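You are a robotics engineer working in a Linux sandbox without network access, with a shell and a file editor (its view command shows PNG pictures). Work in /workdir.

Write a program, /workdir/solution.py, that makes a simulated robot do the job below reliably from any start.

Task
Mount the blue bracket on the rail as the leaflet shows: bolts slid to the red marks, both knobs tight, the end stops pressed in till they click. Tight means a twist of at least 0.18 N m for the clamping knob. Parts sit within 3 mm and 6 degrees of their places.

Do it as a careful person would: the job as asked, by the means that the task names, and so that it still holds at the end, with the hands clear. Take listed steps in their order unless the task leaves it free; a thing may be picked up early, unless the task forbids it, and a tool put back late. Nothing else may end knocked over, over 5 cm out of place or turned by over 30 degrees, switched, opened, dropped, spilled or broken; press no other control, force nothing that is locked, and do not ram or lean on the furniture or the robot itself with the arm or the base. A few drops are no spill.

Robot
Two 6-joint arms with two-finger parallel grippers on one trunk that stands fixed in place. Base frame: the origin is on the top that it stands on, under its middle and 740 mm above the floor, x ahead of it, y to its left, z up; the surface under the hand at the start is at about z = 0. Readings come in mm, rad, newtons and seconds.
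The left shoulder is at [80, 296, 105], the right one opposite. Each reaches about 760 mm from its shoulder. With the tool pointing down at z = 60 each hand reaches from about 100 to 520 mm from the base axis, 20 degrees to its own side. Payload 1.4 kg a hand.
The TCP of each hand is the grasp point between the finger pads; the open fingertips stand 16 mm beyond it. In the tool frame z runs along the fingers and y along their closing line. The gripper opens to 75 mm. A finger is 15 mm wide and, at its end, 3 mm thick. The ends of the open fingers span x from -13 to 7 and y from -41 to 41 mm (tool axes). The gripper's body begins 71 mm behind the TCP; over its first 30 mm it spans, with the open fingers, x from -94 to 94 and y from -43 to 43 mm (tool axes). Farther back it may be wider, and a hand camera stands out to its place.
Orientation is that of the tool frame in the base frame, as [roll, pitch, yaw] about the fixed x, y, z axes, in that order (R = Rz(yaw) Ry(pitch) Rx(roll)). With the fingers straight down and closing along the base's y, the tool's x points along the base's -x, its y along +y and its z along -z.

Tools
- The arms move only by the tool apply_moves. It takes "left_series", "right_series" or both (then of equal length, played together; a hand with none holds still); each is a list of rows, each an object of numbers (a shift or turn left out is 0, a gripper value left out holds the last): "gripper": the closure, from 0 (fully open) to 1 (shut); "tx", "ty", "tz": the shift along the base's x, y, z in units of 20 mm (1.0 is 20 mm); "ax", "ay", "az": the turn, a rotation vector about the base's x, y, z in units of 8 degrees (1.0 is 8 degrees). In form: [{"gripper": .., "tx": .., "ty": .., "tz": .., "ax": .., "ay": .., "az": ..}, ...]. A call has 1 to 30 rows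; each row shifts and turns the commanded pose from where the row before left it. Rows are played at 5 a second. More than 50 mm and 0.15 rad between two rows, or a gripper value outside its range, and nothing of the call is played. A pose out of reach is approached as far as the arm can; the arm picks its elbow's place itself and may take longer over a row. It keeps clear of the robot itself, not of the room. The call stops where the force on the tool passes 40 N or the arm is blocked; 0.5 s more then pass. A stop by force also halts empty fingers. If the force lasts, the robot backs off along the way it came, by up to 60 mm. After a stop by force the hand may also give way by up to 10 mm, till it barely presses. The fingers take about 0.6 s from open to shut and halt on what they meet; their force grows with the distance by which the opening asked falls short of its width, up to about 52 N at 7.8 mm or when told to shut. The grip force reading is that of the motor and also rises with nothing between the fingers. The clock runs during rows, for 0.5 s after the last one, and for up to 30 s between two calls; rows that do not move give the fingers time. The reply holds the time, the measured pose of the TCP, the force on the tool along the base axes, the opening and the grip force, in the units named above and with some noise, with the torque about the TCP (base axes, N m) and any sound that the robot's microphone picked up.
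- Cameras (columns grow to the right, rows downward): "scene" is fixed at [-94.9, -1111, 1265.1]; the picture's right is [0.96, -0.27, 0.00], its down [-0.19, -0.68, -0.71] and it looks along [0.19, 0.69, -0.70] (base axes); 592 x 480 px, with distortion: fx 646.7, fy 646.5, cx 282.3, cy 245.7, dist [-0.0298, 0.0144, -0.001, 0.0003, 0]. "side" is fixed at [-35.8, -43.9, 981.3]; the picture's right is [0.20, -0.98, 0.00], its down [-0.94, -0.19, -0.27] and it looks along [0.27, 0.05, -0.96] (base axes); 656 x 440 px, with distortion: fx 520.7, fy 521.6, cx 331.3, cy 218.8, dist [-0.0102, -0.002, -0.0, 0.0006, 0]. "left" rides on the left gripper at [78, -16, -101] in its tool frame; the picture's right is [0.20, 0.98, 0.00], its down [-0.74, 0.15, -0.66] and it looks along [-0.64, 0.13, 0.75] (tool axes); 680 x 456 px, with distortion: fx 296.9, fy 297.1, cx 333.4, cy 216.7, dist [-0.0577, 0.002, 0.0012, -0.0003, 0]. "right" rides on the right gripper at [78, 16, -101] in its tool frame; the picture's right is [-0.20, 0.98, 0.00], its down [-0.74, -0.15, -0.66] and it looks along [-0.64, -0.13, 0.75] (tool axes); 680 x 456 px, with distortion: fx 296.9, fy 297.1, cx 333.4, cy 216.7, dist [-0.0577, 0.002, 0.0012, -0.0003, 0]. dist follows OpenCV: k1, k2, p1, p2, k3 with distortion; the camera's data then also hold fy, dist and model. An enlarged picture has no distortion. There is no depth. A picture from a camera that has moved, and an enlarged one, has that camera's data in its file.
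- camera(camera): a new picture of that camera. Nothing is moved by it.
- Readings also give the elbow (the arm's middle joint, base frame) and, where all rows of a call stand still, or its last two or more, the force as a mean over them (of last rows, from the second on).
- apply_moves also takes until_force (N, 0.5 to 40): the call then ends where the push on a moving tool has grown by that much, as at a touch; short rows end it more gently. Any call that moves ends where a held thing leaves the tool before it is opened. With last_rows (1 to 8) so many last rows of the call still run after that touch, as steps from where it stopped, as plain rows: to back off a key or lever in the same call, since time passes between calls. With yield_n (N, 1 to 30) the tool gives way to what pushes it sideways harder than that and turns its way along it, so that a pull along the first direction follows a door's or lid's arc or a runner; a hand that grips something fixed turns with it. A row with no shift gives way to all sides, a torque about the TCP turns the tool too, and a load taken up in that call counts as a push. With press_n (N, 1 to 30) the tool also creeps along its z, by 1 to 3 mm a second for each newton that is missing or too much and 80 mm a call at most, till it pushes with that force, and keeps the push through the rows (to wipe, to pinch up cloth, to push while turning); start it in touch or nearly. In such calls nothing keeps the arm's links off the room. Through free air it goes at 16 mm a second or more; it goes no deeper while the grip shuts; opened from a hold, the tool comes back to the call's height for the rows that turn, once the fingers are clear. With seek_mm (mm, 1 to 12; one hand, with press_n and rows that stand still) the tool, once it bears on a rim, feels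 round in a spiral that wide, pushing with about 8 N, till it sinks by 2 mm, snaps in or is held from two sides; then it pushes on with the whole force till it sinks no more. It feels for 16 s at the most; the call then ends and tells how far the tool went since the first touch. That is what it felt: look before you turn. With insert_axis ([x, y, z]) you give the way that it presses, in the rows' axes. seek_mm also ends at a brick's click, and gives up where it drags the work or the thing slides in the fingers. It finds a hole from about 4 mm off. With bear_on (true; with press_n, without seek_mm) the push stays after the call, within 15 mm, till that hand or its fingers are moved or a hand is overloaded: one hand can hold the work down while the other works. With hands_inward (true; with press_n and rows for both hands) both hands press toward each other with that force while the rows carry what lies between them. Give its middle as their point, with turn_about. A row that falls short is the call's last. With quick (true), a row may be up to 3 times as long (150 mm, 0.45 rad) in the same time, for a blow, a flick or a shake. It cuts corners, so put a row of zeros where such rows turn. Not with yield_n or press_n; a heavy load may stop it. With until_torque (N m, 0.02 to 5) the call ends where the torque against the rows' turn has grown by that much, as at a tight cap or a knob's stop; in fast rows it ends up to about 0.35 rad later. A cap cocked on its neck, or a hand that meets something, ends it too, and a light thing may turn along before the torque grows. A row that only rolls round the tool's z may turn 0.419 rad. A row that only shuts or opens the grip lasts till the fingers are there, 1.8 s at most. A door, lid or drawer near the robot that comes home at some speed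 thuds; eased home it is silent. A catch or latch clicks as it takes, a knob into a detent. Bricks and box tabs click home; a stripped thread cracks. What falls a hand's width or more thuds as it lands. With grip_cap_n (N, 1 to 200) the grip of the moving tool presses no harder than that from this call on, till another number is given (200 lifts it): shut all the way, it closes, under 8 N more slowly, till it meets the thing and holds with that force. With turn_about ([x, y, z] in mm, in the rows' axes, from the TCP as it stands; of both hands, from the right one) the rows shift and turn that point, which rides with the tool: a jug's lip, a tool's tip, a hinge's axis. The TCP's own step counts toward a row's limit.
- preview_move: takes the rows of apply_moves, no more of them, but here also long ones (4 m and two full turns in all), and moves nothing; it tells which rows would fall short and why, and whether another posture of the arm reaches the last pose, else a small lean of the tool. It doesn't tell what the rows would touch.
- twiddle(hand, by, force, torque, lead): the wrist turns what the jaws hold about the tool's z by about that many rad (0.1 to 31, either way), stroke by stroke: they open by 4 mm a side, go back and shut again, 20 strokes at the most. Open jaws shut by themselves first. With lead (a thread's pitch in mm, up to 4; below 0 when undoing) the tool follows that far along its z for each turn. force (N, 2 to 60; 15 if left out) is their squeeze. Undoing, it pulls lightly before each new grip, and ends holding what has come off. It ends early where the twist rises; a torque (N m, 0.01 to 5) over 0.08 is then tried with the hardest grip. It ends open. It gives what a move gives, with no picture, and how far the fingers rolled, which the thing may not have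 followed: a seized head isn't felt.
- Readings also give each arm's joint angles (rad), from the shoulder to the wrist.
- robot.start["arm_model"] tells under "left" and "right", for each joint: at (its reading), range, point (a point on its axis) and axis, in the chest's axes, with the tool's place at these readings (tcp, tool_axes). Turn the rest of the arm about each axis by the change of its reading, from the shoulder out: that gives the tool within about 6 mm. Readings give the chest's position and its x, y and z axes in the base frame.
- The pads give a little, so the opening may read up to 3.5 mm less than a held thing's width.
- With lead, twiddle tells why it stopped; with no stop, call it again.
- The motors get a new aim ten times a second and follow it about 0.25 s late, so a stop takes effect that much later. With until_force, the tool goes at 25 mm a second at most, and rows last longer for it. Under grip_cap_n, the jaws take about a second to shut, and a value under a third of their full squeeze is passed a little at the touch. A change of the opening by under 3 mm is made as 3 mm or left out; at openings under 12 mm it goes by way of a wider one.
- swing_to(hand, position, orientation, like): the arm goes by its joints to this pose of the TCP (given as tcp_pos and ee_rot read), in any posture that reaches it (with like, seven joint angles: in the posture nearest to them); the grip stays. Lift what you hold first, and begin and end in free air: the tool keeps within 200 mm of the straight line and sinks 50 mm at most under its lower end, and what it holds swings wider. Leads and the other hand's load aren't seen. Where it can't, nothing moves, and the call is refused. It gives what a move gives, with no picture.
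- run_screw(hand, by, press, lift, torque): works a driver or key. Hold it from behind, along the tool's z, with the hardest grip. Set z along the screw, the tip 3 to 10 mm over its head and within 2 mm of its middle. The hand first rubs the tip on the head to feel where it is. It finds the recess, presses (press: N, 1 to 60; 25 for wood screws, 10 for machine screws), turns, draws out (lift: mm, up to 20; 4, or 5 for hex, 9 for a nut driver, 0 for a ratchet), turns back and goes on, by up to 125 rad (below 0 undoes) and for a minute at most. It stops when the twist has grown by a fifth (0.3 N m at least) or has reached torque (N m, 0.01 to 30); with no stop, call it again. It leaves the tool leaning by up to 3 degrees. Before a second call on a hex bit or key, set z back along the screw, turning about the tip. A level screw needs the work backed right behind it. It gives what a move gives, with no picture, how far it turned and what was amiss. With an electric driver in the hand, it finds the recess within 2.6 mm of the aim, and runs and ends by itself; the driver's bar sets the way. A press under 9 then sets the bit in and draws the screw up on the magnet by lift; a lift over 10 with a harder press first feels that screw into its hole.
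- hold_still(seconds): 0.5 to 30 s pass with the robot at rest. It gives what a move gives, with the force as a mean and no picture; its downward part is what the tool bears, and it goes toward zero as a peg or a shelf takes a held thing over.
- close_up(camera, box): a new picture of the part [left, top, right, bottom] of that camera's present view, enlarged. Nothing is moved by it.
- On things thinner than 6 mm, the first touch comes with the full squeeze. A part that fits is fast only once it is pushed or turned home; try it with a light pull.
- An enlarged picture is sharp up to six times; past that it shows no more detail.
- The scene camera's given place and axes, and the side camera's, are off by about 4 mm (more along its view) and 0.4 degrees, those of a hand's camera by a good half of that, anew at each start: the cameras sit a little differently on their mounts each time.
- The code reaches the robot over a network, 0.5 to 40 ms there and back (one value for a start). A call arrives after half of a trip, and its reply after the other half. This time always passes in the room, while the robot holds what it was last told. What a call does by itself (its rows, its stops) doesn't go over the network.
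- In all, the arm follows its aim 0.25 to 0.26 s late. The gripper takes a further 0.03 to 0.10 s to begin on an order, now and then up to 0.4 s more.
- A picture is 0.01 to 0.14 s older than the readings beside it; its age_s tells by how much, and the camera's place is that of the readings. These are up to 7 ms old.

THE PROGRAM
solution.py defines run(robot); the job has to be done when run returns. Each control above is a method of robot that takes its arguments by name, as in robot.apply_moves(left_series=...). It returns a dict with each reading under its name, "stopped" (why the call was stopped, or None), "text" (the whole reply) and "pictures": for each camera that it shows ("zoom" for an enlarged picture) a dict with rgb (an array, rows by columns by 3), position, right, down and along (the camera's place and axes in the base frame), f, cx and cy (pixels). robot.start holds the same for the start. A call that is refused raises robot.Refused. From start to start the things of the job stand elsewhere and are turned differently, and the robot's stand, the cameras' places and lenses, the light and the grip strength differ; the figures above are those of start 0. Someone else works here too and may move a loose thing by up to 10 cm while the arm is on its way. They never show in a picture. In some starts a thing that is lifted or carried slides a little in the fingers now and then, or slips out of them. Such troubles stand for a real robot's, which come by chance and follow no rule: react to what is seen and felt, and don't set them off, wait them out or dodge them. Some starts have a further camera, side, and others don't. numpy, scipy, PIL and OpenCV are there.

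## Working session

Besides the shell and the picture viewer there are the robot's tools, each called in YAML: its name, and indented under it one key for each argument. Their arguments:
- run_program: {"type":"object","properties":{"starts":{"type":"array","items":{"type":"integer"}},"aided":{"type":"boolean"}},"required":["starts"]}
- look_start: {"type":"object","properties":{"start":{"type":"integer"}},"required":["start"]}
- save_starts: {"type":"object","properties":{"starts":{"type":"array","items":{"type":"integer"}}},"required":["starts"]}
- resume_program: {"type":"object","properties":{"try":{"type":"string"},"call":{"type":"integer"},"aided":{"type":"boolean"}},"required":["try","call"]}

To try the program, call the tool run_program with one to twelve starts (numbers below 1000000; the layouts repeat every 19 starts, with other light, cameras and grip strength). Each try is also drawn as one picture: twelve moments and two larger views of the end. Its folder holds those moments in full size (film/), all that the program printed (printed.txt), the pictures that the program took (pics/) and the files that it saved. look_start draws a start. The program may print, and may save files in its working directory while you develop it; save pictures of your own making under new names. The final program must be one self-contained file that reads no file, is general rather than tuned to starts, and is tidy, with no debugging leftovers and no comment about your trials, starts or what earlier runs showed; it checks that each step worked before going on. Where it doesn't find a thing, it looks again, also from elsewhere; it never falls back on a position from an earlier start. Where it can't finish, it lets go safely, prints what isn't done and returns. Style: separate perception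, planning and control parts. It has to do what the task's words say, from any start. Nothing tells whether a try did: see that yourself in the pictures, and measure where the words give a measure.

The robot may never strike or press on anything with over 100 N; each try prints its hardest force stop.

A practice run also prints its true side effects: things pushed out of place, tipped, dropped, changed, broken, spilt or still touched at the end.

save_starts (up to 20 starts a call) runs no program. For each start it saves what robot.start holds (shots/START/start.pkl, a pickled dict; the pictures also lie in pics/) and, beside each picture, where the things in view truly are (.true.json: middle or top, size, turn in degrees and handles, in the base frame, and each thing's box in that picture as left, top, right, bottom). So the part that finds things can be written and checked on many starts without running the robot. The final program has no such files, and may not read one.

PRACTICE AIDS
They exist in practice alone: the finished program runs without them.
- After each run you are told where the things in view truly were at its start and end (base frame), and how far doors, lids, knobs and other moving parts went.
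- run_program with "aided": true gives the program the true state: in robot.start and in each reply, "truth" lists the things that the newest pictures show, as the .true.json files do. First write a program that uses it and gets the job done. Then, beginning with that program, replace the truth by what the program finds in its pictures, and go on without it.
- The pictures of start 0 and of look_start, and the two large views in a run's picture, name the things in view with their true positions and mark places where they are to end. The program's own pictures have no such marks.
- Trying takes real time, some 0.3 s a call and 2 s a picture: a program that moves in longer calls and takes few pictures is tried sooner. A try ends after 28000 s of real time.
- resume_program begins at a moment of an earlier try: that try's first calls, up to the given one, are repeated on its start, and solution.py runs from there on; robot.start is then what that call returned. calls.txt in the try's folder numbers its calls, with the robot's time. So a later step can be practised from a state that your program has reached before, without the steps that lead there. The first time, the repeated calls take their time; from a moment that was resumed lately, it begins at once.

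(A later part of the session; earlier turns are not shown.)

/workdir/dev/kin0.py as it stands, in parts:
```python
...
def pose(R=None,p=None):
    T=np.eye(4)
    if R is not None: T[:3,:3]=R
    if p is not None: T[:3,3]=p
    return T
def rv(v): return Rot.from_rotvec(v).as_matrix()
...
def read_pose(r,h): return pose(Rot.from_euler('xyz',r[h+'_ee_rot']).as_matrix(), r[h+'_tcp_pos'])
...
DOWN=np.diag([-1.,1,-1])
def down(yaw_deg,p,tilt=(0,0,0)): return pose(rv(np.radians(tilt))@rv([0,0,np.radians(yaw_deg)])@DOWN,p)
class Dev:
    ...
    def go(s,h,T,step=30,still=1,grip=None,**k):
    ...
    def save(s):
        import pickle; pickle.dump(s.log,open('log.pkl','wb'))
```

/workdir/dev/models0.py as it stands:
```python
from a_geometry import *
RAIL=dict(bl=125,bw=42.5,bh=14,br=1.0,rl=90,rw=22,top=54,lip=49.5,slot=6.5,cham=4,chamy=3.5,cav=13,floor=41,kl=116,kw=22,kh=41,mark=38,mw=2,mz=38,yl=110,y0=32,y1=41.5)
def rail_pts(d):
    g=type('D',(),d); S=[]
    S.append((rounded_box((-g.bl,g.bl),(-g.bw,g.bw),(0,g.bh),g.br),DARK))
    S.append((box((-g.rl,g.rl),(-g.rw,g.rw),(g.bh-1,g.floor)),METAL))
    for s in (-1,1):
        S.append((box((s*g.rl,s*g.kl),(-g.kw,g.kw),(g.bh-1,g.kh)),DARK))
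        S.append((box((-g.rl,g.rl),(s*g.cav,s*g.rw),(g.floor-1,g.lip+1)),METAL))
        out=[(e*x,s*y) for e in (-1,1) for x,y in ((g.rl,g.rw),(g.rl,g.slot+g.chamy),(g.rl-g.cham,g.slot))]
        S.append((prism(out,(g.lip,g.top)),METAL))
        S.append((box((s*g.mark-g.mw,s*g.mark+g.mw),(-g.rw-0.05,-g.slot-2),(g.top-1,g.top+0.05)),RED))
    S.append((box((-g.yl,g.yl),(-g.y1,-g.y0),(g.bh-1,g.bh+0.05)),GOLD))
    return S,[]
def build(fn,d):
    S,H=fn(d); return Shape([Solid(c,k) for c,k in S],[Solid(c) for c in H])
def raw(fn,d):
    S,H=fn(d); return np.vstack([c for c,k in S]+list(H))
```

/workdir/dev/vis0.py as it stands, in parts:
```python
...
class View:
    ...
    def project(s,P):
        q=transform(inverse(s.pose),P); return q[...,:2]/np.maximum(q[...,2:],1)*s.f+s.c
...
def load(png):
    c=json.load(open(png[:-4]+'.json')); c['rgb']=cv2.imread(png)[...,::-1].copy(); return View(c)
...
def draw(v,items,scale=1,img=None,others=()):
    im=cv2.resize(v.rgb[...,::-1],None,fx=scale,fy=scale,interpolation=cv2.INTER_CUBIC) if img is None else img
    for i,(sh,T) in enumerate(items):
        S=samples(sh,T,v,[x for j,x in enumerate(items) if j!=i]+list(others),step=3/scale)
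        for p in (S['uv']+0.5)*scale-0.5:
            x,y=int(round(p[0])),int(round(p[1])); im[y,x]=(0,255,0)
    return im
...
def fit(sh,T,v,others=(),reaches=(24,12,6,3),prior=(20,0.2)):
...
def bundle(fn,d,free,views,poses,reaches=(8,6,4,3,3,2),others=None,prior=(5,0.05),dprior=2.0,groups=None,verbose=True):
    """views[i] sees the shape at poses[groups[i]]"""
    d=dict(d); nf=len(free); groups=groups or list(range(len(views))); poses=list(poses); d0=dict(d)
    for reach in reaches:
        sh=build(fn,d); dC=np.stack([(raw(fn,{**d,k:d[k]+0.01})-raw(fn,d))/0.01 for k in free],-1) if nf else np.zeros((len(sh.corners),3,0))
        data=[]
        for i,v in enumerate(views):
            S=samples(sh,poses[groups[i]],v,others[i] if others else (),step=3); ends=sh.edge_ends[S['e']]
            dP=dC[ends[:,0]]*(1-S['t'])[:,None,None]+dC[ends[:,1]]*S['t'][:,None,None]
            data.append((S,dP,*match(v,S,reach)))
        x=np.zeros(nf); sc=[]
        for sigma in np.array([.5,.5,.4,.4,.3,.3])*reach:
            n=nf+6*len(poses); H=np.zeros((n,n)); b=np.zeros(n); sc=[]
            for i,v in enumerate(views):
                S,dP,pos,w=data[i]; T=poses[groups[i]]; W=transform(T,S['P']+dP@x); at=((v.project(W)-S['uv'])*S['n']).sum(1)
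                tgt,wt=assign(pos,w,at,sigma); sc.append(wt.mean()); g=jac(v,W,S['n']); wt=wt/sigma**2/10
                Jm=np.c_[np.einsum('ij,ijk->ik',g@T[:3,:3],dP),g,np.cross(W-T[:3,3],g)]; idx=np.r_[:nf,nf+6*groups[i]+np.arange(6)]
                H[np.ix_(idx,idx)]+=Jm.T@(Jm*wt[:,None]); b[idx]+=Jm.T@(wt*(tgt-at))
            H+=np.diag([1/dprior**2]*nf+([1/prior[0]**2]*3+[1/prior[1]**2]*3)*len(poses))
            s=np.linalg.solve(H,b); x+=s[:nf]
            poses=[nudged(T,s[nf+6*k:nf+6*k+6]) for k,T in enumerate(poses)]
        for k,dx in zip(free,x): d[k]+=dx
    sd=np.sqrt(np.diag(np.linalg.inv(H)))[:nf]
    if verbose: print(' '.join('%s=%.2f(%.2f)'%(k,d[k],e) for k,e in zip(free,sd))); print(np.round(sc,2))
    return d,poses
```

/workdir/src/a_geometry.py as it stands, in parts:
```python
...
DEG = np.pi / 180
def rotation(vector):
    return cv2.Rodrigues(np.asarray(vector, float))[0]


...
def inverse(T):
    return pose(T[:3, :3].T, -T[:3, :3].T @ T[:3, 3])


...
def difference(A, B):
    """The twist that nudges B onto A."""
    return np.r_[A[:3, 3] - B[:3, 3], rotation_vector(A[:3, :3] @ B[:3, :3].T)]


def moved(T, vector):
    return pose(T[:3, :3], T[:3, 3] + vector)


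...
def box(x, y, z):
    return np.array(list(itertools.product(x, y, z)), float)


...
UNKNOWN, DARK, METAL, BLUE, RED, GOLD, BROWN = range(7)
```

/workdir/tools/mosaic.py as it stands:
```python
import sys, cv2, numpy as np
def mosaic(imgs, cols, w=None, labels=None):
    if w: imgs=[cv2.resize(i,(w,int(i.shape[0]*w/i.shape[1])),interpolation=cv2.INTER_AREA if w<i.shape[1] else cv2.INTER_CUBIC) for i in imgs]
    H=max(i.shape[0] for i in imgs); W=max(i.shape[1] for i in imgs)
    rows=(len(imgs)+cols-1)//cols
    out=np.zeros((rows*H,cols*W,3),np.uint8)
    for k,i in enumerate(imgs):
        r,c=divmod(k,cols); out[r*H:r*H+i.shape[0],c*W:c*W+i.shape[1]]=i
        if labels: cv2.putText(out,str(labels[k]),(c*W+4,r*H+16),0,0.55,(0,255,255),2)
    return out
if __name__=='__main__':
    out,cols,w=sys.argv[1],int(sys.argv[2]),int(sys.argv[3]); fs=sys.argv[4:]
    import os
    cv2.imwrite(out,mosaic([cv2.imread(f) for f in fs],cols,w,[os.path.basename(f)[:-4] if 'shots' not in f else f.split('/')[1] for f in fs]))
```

View /workdir/view/m.png

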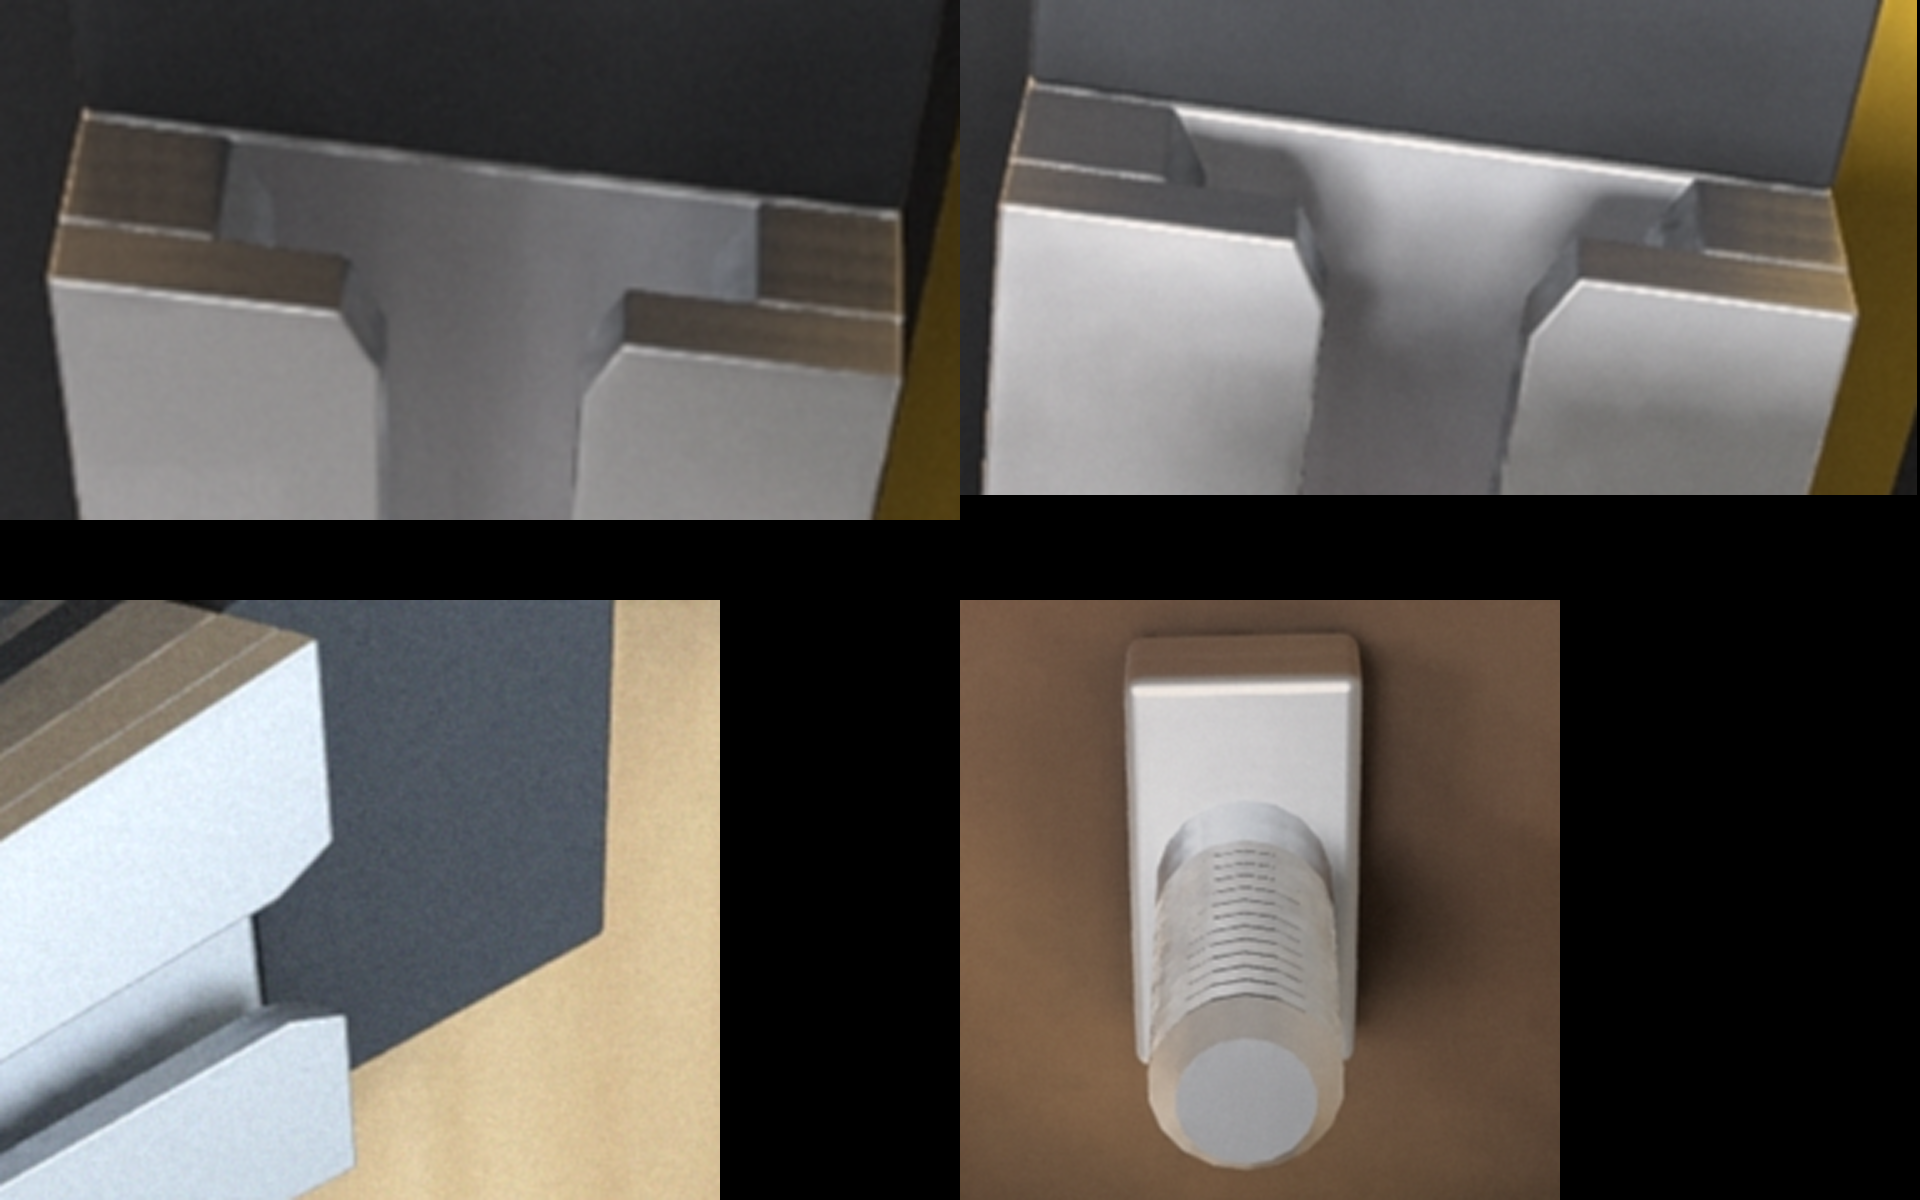

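```bash
cd /workdir; cat > solution.py <<'EOF'
import sys; sys.path.insert(0,'/workdir/dev')
from kin0 import *
def run(robot):
    d=Dev(robot)
    s=robot.start['pictures']['side']
    def zoom(p,half):
        q=np.array([s['right'],s['down'],s['along']])@(np.array(p)-s['position']); u,v=q[:2]/q[2]*s['f']+(s['cx'],s['cy'])
        d.zoom('side',[u-half,v-half*.67,u+half,v+half*.67])
    d.go('left',down(0,[300,330,130]))
    d.go('right',down(0,[330,-200,170],(0,-20,0)))
    for roll in (0,45,90,-45,-90):
        R=rv([0,0,np.radians(50)])@rv([0,np.radians(-78),0])@rv([0,0,np.radians(roll)])@DOWN
        T=pose(R,[380,20,190]); r=d.go('right',T,grip=0.5)
        zoom(T[:3,3]-45*R[:,2],75)
        if roll in(0,90): zoom(T[:3,3]-50*R[:,2],140)
    d.save()
EOF
```

```text
(no output)
```

run_program:
  starts: [0]

```text
start 0: the program ran to its end; ended at 16 s after 14 calls; force stops 0; side effects: none; picture: runs/009_start0/film.png
truly, at the start (base frame, mm): slotted rail middle [198.0, 47.0, 27.0], turned 179.0 degrees; angle bracket middle [297.0, -205.0, 35.0], turned -90.0 degrees; short slot bolt middle [326.0, 322.0, 28.0], turned 74.0 degrees; gold washer middle [226.0, 305.0, 23.0], turned -111.0 degrees; short slot bolt middle [286.0, 302.0, 28.0], turned -78.0 degrees; gold washer middle [201.0, 239.0, 23.0], turned -111.0 degrees; clamping knob middle [209.0, -149.0, 24.0], turned -54.0 degrees; end stop middle [237.0, -315.0, 24.0], turned -90.0 degrees; clamping knob middle [236.0, -262.0, 24.0], turned 109.0 degrees; end stop middle [297.0, -315.0, 24.0], turned -90.0 degrees; rail leaflet middle [540.0, 120.0, 133.0], turned -74.0 degrees; bracket board middle [265.0, -240.0, 10.0], turned -90.0 degrees; short bolt board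 middle [250.0, 285.0, 12.0], turned -111.0 degrees
truly, at the end (base frame, mm): slotted rail middle [198.0, 47.0, 27.0], turned 179.0 degrees; angle bracket middle [297.0, -205.0, 35.0], turned -90.0 degrees; short slot bolt middle [326.0, 322.0, 28.0], turned 74.0 degrees; gold washer middle [226.0, 305.0, 23.0], turned -111.0 degrees; short slot bolt middle [286.0, 302.0, 28.0], turned -78.0 degrees; gold washer middle [201.0, 239.0, 23.0], turned -111.0 degrees; clamping knob middle [209.0, -149.0, 24.0], turned -54.0 degrees; end stop middle [237.0, -315.0, 24.0], turned -90.0 degrees; clamping knob middle [236.0, -262.0, 24.0], turned 109.0 degrees; end stop middle [297.0, -315.0, 24.0], turned -90.0 degrees; short bolt board middle [250.0, 285.0, 12.0], turned -111.0 degrees; rail leaflet middle [540.0, 120.0, 133.0], turned -74.0 degrees; bracket board middle [265.0, -240.0, 10.0], turned -90.0 degrees
```

```bash
cd /workdir; d=$(ls -d runs/* | tail -1); python3 tools/mosaic.py view/m.png 3 656 $(ls $d/pics/*.png | tail -n +5)
```

```text
(no output)
```

View /workdir/view/m.png

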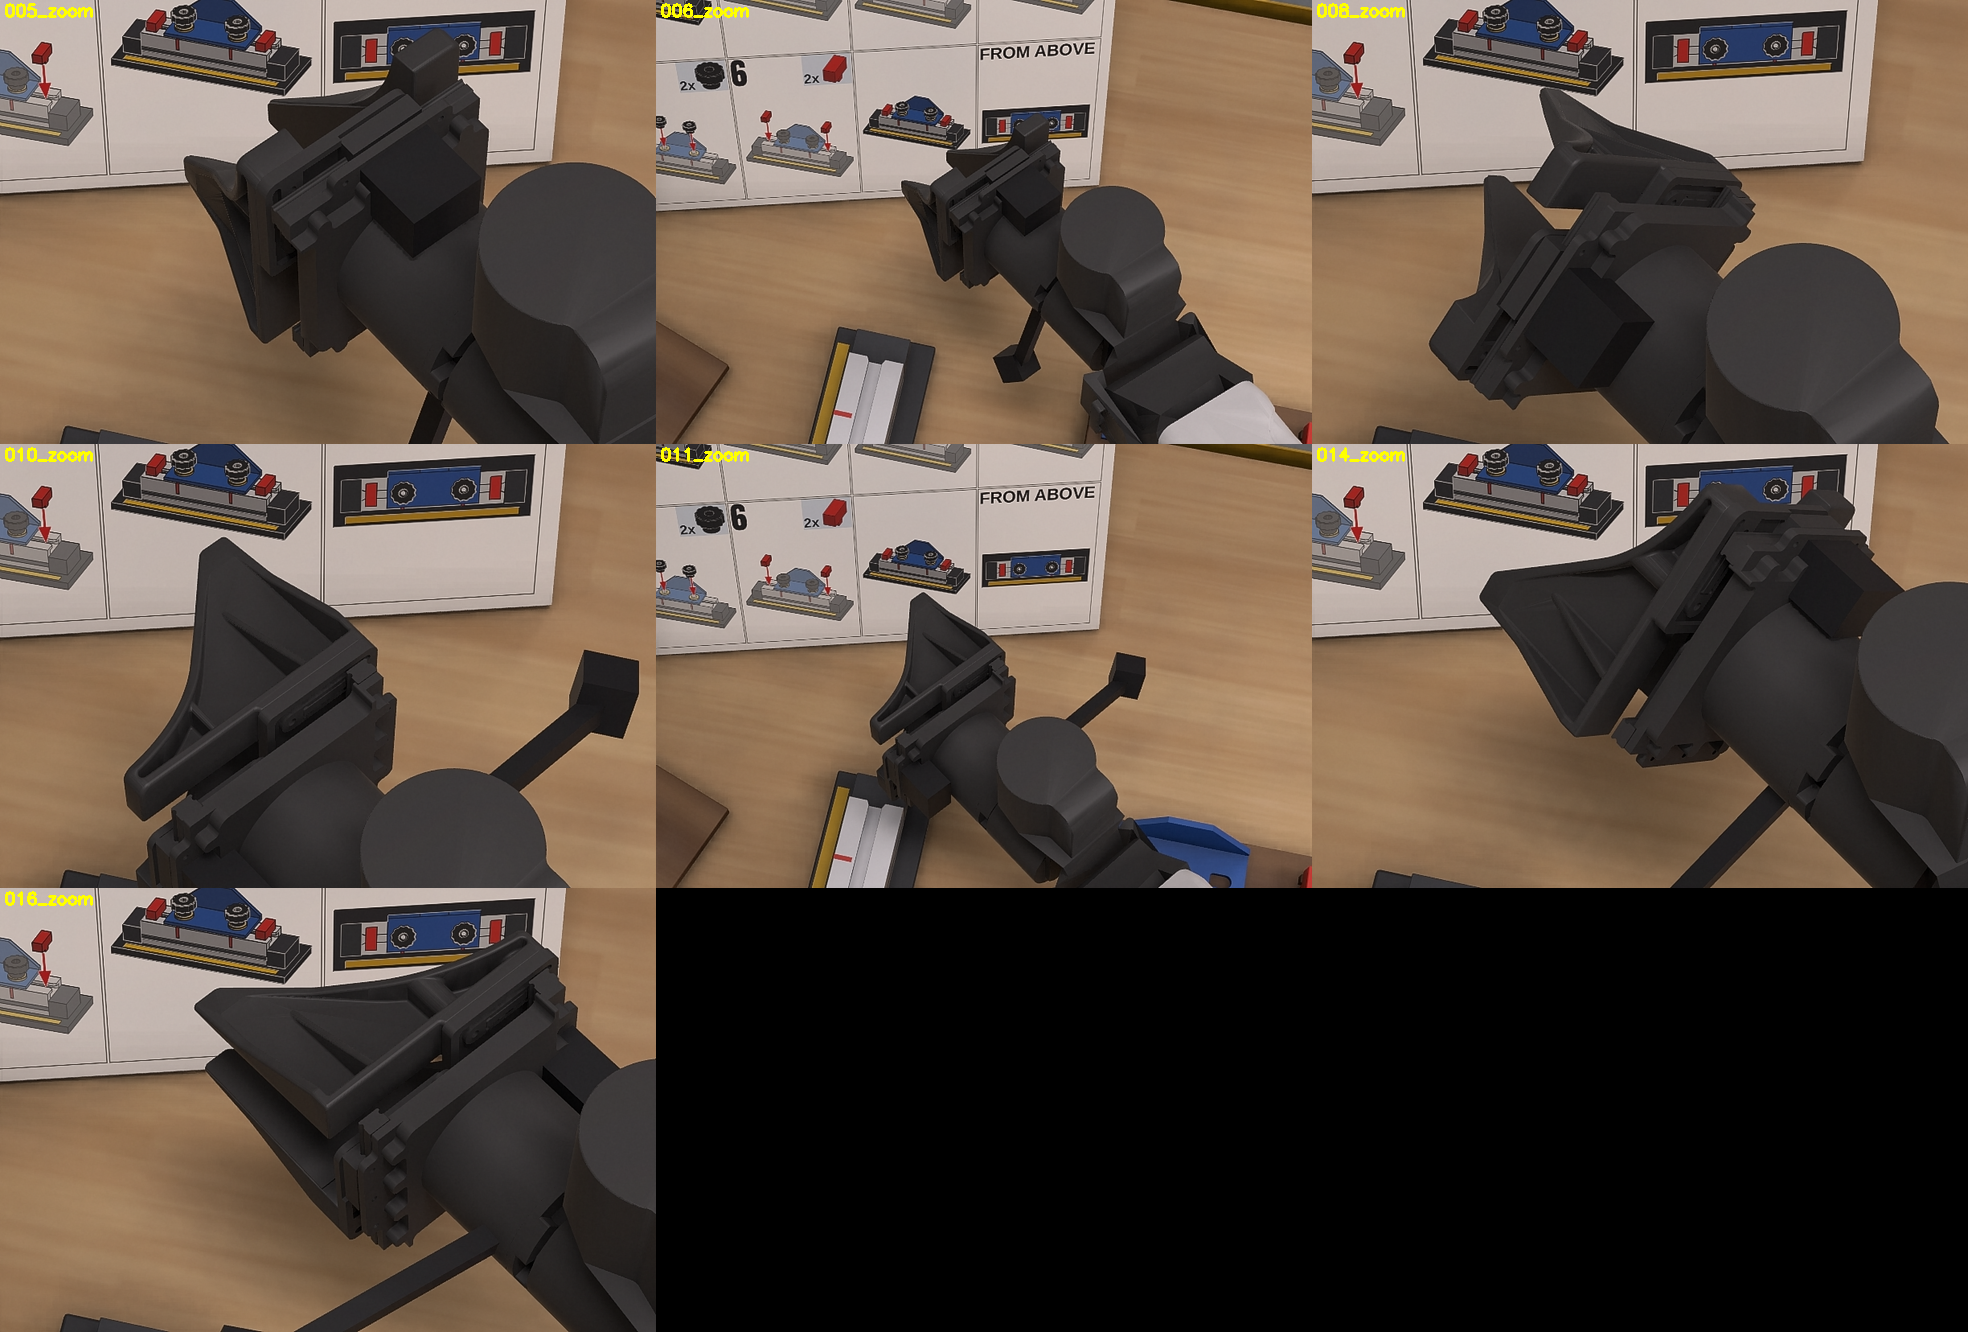

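```bash
cd /workdir; python3 - <<'EOF'
import re
s=open('dev/vis0.py').read()
s=s.replace("""        sh=build(fn,d); dC=np.stack([(raw(fn,{**d,k:d[k]+0.01})-raw(fn,d))/0.01 for k in free],-1) if nf else np.zeros((len(sh.corners),3,0))
        data=[]
        for i,v in enumerate(views):
""","""        data=[]; cache={}
        for i,v in enumerate(views):
            f=fn[i] if isinstance(fn,list) else fn
            if f not in cache: sh=build(f,d); cache[f]=sh,(np.stack([(raw(f,{**d,k:d[k]+0.01})-raw(f,d))/0.01 for k in free],-1) if nf else np.zeros((len(sh.corners),3,0)))
            sh,dC=cache[f]
""")
s+='''
from kin0 import read_pose,Kin,J
def logged(run):
    """(png, view, reading) for each logged picture"""
    log=pickle.load(open(run+'/log.pkl','rb')); fs=sorted(glob.glob(run+'/pics/*.png')); fs=[f for f in fs if '/000_' not in f]; out=[]; last=None; k=0
    for e in log:
        if 'left_tcp_pos' in e['r']: last=e['r']
        if e['kind'] in('cam','zoom'): out.append((fs[k],e['cam'],last)); k+=1
    return out
'''
open('dev/vis0.py','w').write(s)
EOF
cat >> dev/models0.py <<'EOF'
FZ=[16,14.5,-4,-20,-35,-48,-56,-70]
FING={}
for i,(a,b,c,e) in enumerate([(-2.5,2.5,0,1.3),(-3.5,3.5,0,1.8),(-8,12,0,5.5),(-14,20,0.7,11),(-19,30,1.5,17),(-24,45,2,21),(-26,60,2.5,22),(-26,61,2.5,22)]):
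    FING.update({f'a{i}':a,f'b{i}':b,f'i{i}':c,f'o{i}':e,f'z{i}':FZ[i]})
def grip_fn(hand,w):
    def fn(d):
        S=[]
        for s in (1,-1):
            sec=[box((d[f'a{i}'],d[f'b{i}']),(w/2+d[f'i{i}'],w/2+d[f'o{i}']),(d[f'z{i}'],)) for i in range(len(FZ))]
            for a,b in zip(sec,sec[1:]): S.append((np.vstack([a,b])*(s*(1 if hand=='right' else -1),s,1),DARK))
        return S,[]
    return fn
EOF
cat > dev/t3.py <<'EOF'
from vis0 import *
from models0 import *
sys.path.insert(0,'/workdir/tools'); from mosaic import mosaic
views=[];fns=[];poses=[];groups=[]
for f,cam,r in logged('runs/008_start0')[:8]:
    v=load(f); v.pose=inverse(read_pose(r,'right'))@v.pose; views.append(v); fns.append(grip_fn('right',r['right_width'])); groups.append(0)
poses.append(np.eye(4))
L=logged('runs/009_start0')
for f,cam,r in [L[i] for i in (0,2,3,5,6)]:
    v=load(f); fn=grip_fn('right',r['right_width']); sh=build(fn,FING); T0=read_pose(r,'right'); best=None
    v.pose=inverse(T0)@v.pose
    T0=inverse(T0)@moved(T0,[-16,14,0])
    for dx in itertools.product((-6,0,6),repeat=3):
        T,sc=fit(sh,moved(T0,dx),v,prior=(10,0.03))
        if best is None or sc>best[1]: best=(T,sc)
    print(difference(best[0],np.eye(4)),best[1])
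    views.append(v); fns.append(fn); groups.append(len(poses)); poses.append(best[0])
cv2.imwrite('view/m.png',mosaic([draw(views[i],[(build(fns[i],FING),poses[groups[i]])]) for i in (0,1,2,7,8,9,10,11,12)],3))
pickle.dump((poses),open('dev/fing0.pkl','wb'))
EOF
python3 dev/t3.py
```

```text
[ 2.14  9.87 11.51  0.03 -0.02  0.03] 0.17142542031781924
[-19.62   6.4    9.61   0.    -0.01  -0.01] 0.15336596557632953
[-9.04 -9.37  4.01  0.05 -0.   -0.02] 0.19371513118656958
[ 6.75 23.58 12.73  0.   -0.02  0.02] 0.12791779956521052
[ 7.13  6.96  2.37 -0.03  0.02  0.  ] 0.1265326923755277
```

View /workdir/view/m.png

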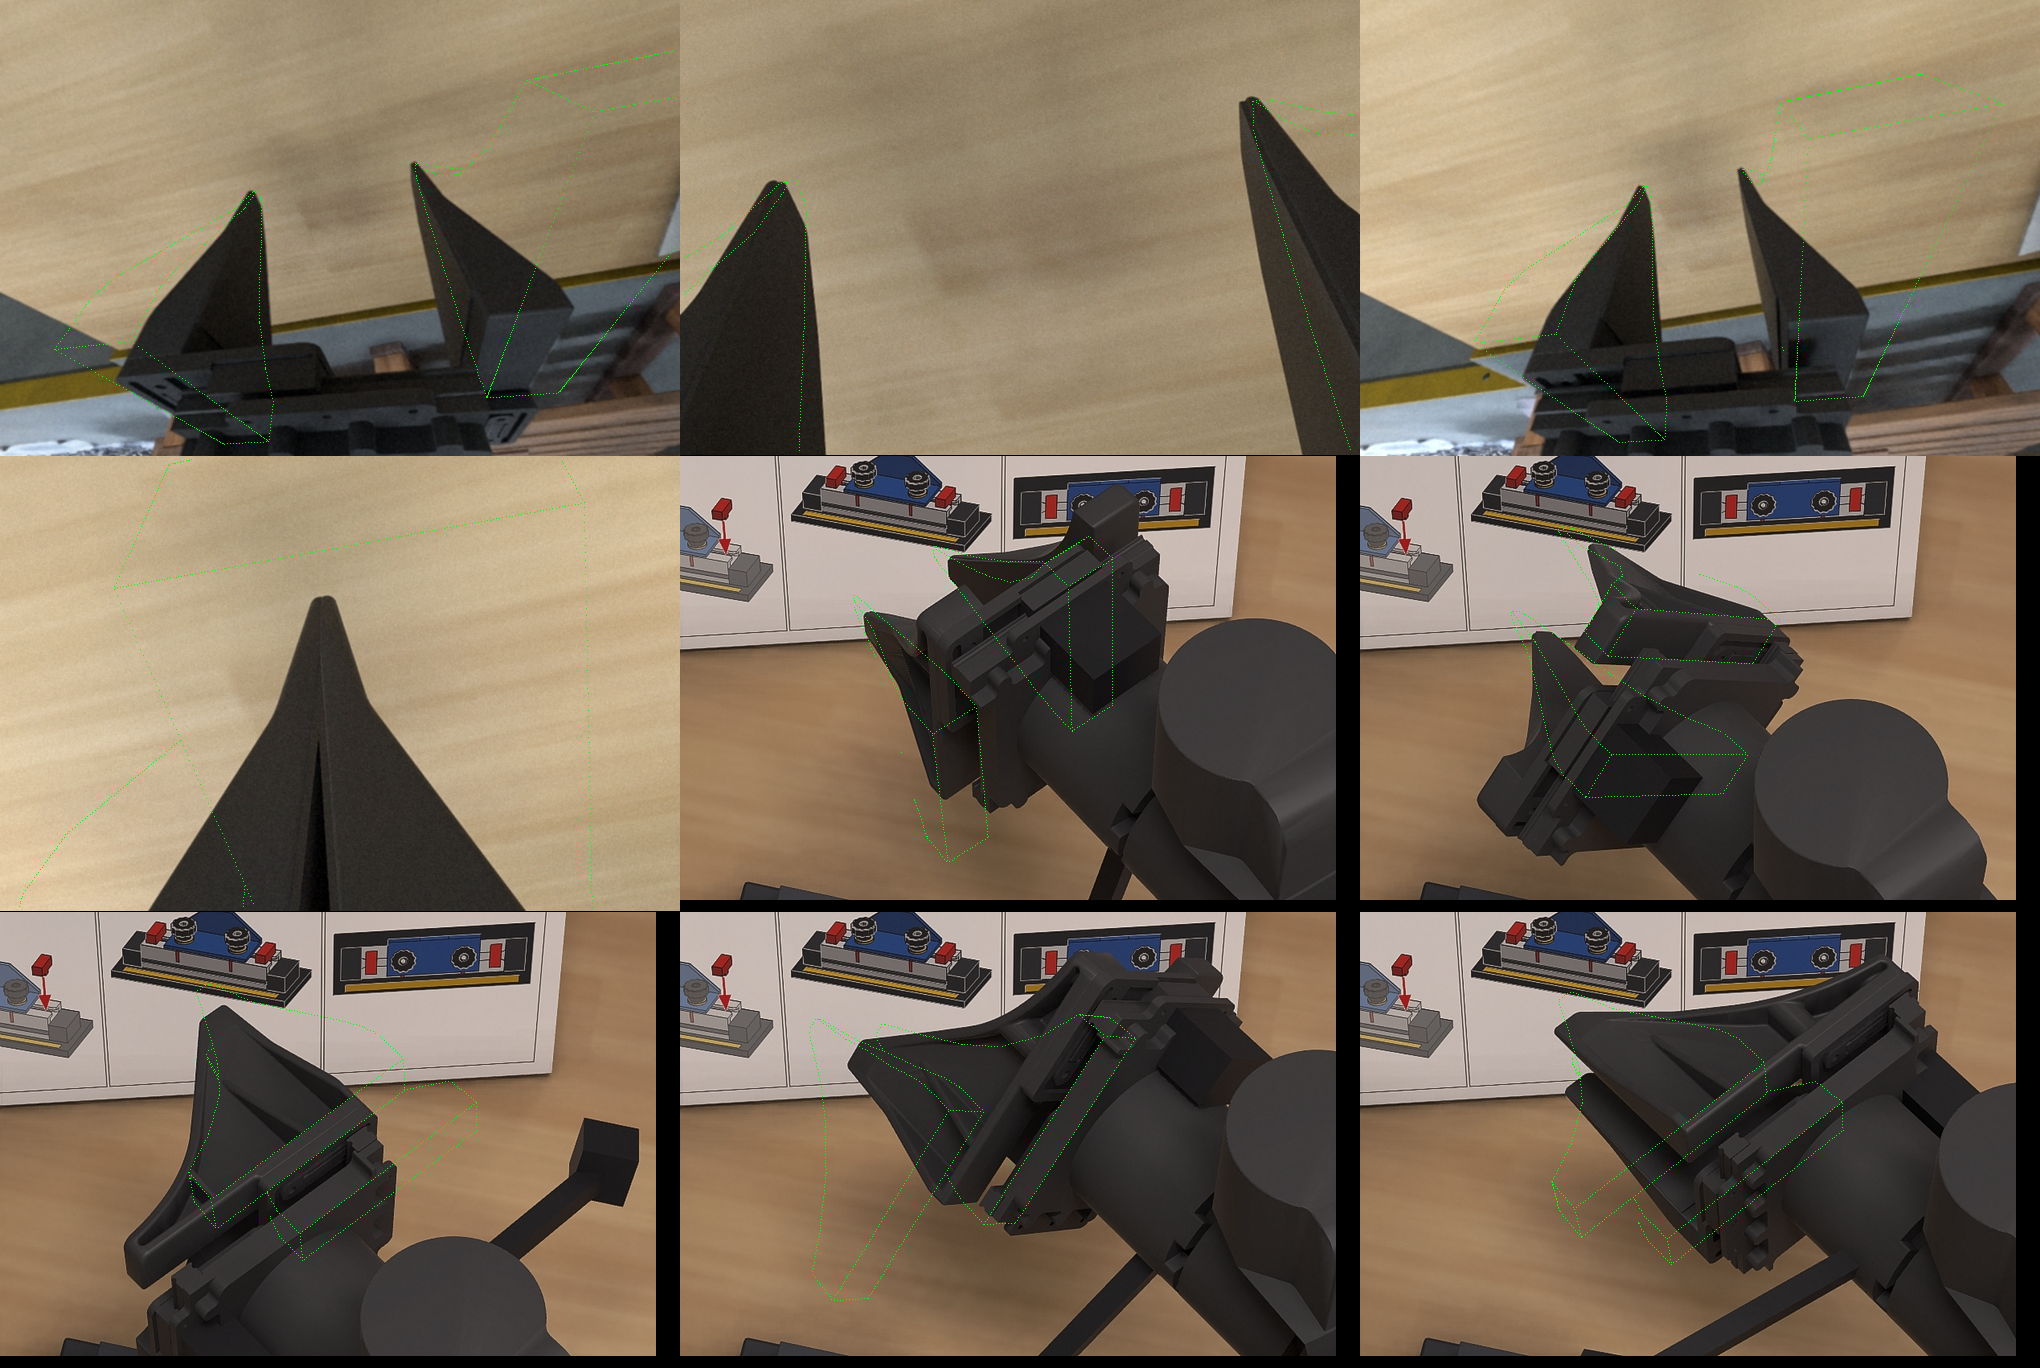

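```bash
cd /workdir; python3 - <<'EOF'
s=open('dev/models0.py').read()
s=s[:s.index('FZ=')]+'''FZ=[16,14.5,-4,-20,-35,-48,-57,-70]
FING={}
for i,(a,b,c,e) in enumerate([(-4,2.5,0,1.3),(-5.5,3.5,0,1.8),(-15,6,0,5.),(-24,8,0.7,9),(-36,10,1.5,14),(-54,12,2,18),(-76,13,2.5,21),(-77,13,2.5,21)]):
    FING.update({f'a{i}':a,f'b{i}':b,f'i{i}':c,f'o{i}':e,f'z{i}':FZ[i]})
def grip_fn(hand,w):
    def fn(d):
        S=[]
        for s in (1,-1):
            sec=[box((d[f'a{i}'],d[f'b{i}']),(w/2+d[f'i{i}'],w/2+d[f'o{i}']),(d[f'z{i}'],)) for i in range(len(FZ))]
            for a,b in zip(sec,sec[1:]): S.append((np.vstack([a,b])*(1,s,1),DARK))
        return S,[]
    return fn
'''
open('dev/models0.py','w').write(s)
EOF
cat > dev/t3.py <<'EOF'
from vis0 import *
from models0 import *
sys.path.insert(0,'/workdir/tools'); from mosaic import mosaic
views=[];fns=[];poses=[];groups=[]
for f,cam,r in logged('runs/008_start0')[:8]:
    v=load(f); v.pose=inverse(read_pose(r,'right'))@v.pose; views.append(v); fns.append(grip_fn('right',r['right_width'])); groups.append(0)
poses.append(np.eye(4))
L=logged('runs/009_start0')
tips={0:[(187,158),(270,105)],2:[(184,180),(236,92)],3:[(218,97),(218,97)],5:[(172,142),(172,142)],6:[(202,110),(212,172)]}
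for i in tips:
    f,cam,r=L[i]; v=load(f); fn=grip_fn('right',r['right_width']); T0=read_pose(r,'right')
    T0=pose(rotation(np.array([3.7,-.3,-2.7])*DEG)@T0[:3,:3],T0[:3,3])
    v.pose=inverse(T0)@v.pose
    tp=np.array([[0,19,16],[0,-19,16]]); 
    if i in(3,5): tp=tp[[np.argmin(np.linalg.norm(tp-v.pose[:3,3],axis=1))]]
    e=np.mean(tips[i],0)-v.project(tp).mean(0); dist=np.linalg.norm(v.pose[:3,3])
    views.append(v); fns.append(fn); groups.append(len(poses)); poses.append(pose(p=v.pose[:3,:2]@e*dist/v.f))
cv2.imwrite('view/m.png',mosaic([draw(views[i],[(build(fns[i],FING),poses[groups[i]])]) for i in (0,1,2,7,8,9,10,11,12)],3))
pickle.dump((poses),open('dev/fing0.pkl','wb'))
EOF
python3 dev/t3.py
```

```text
(no output)
```

View /workdir/view/m.png

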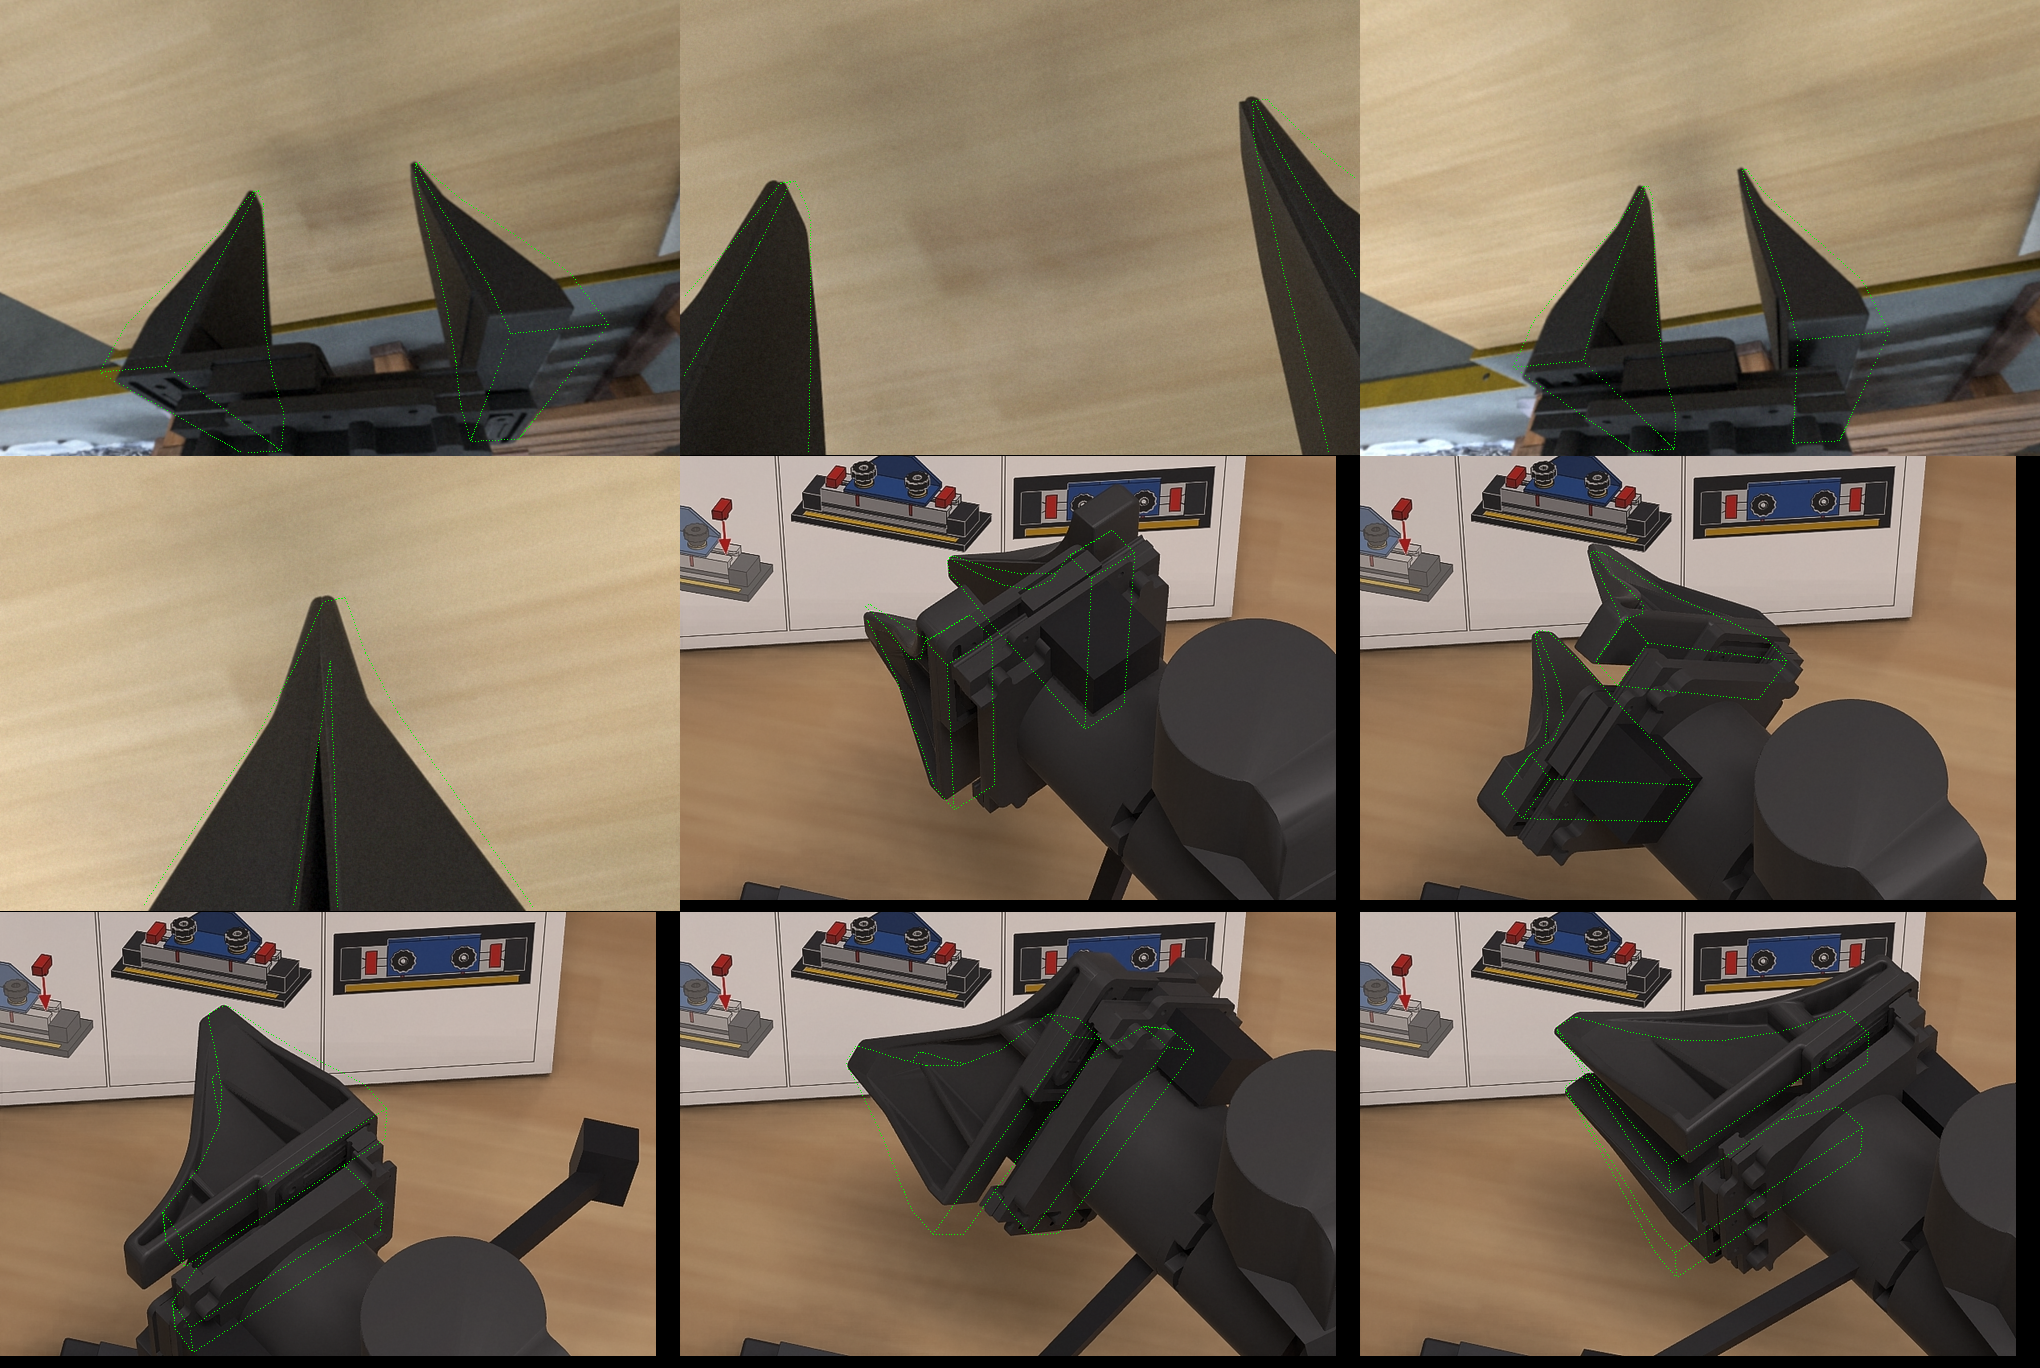

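```bash
cd /workdir; cat > dev/t4.py <<'EOF'
import vis0
from vis0 import *
from models0 import *
sys.path.insert(0,'/workdir/tools'); from mosaic import mosaic
views=[];fns=[];groups=[];poses=pickle.load(open('dev/fing0.pkl','rb'))
for f,cam,r in logged('runs/008_start0')[:8]:
    v=load(f); v.pose=inverse(read_pose(r,'right'))@v.pose; views.append(v); fns.append(grip_fn('right',r['right_width'])); groups.append(0)
L=logged('runs/009_start0')
for k,i in enumerate((0,2,3,5,6)):
    f,cam,r=L[i]; v=load(f); T0=read_pose(r,'right'); T0=pose(rotation(np.array([3.7,-.3,-2.7])*DEG)@T0[:3,:3],T0[:3,3]); v.pose=inverse(T0)@v.pose
    views.append(v); fns.append(grip_fn('right',r['right_width'])); groups.append(k+1)
for v in views:
    g=v.img.max(2); v.img=np.repeat(np.clip(g,70,110)[...,None],3,2).astype(np.float32)*4-280
old=vis0.samples
def sil(*a,**k):
    S=old(*a,**k); m=(S['O']==-1).any(1)&(S['P'][:,2]>-66); return {k:x[m] for k,x in S.items()}
vis0.samples=sil
d=dict(FING)
for i,(a,b) in enumerate(zip((-4,-5.5,-16,-27,-42,-63,-88,-90),(2.5,3.2,4.5,5.5,6.5,7,7.5,7.5))): d[f'a{i}']=a; d[f'b{i}']=b
free=[k for k in d if k[0] in 'abo' or k in('z2','i3','i4','i5','i6')]
d,poses=bundle(fns,d,free,views,poses,groups=groups,reaches=(16,12,10,8,6,4,3),prior=(0.3,0.0005),dprior=0.7,verbose=False)
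for i in range(8): print([round(float(d[k+str(i)]),1) for k in 'zabio'])
for T in poses: print(difference(T,np.eye(4))*[1,1,1,57,57,57])
vis0.samples=old
cv2.imwrite('view/m.png',mosaic([draw(views[i],[(build(fns[i],d),poses[groups[i]])]) for i in (0,1,5,10,11,12)],3))
pickle.dump(d,open('dev/fing1.pkl','wb'))
EOF
python3 dev/t4.py
```

```text
[16.0, -2.8, 1.2, 0.0, 1.6]
[14.5, -7.8, 5.2, 0.0, 2.6]
[-2.3, -21.5, 4.4, 0.0, 5.8]
[-20.0, -36.1, 6.4, 1.1, 9.0]
[-35.0, -47.8, 7.5, 1.9, 15.0]
[-48.0, -62.5, 7.1, 2.6, 20.4]
[-57.0, -92.5, 3.0, 3.1, 25.9]
[-70.0, -91.4, 6.2, 2.5, 22.0]
[-1.5  -1.92  0.73  0.31  0.01  0.06]
[ 1.68 10.86  1.82 -0.    0.03 -0.01]
[-6.45  8.55  1.1  -0.05 -0.01 -0.03]
[-8.96  2.33 -0.05  0.01 -0.03  0.01]
[10.96  7.88  0.05 -0.01  0.03  0.01]
[12.65 -2.53 -1.13  0.02  0.02 -0.02]
```

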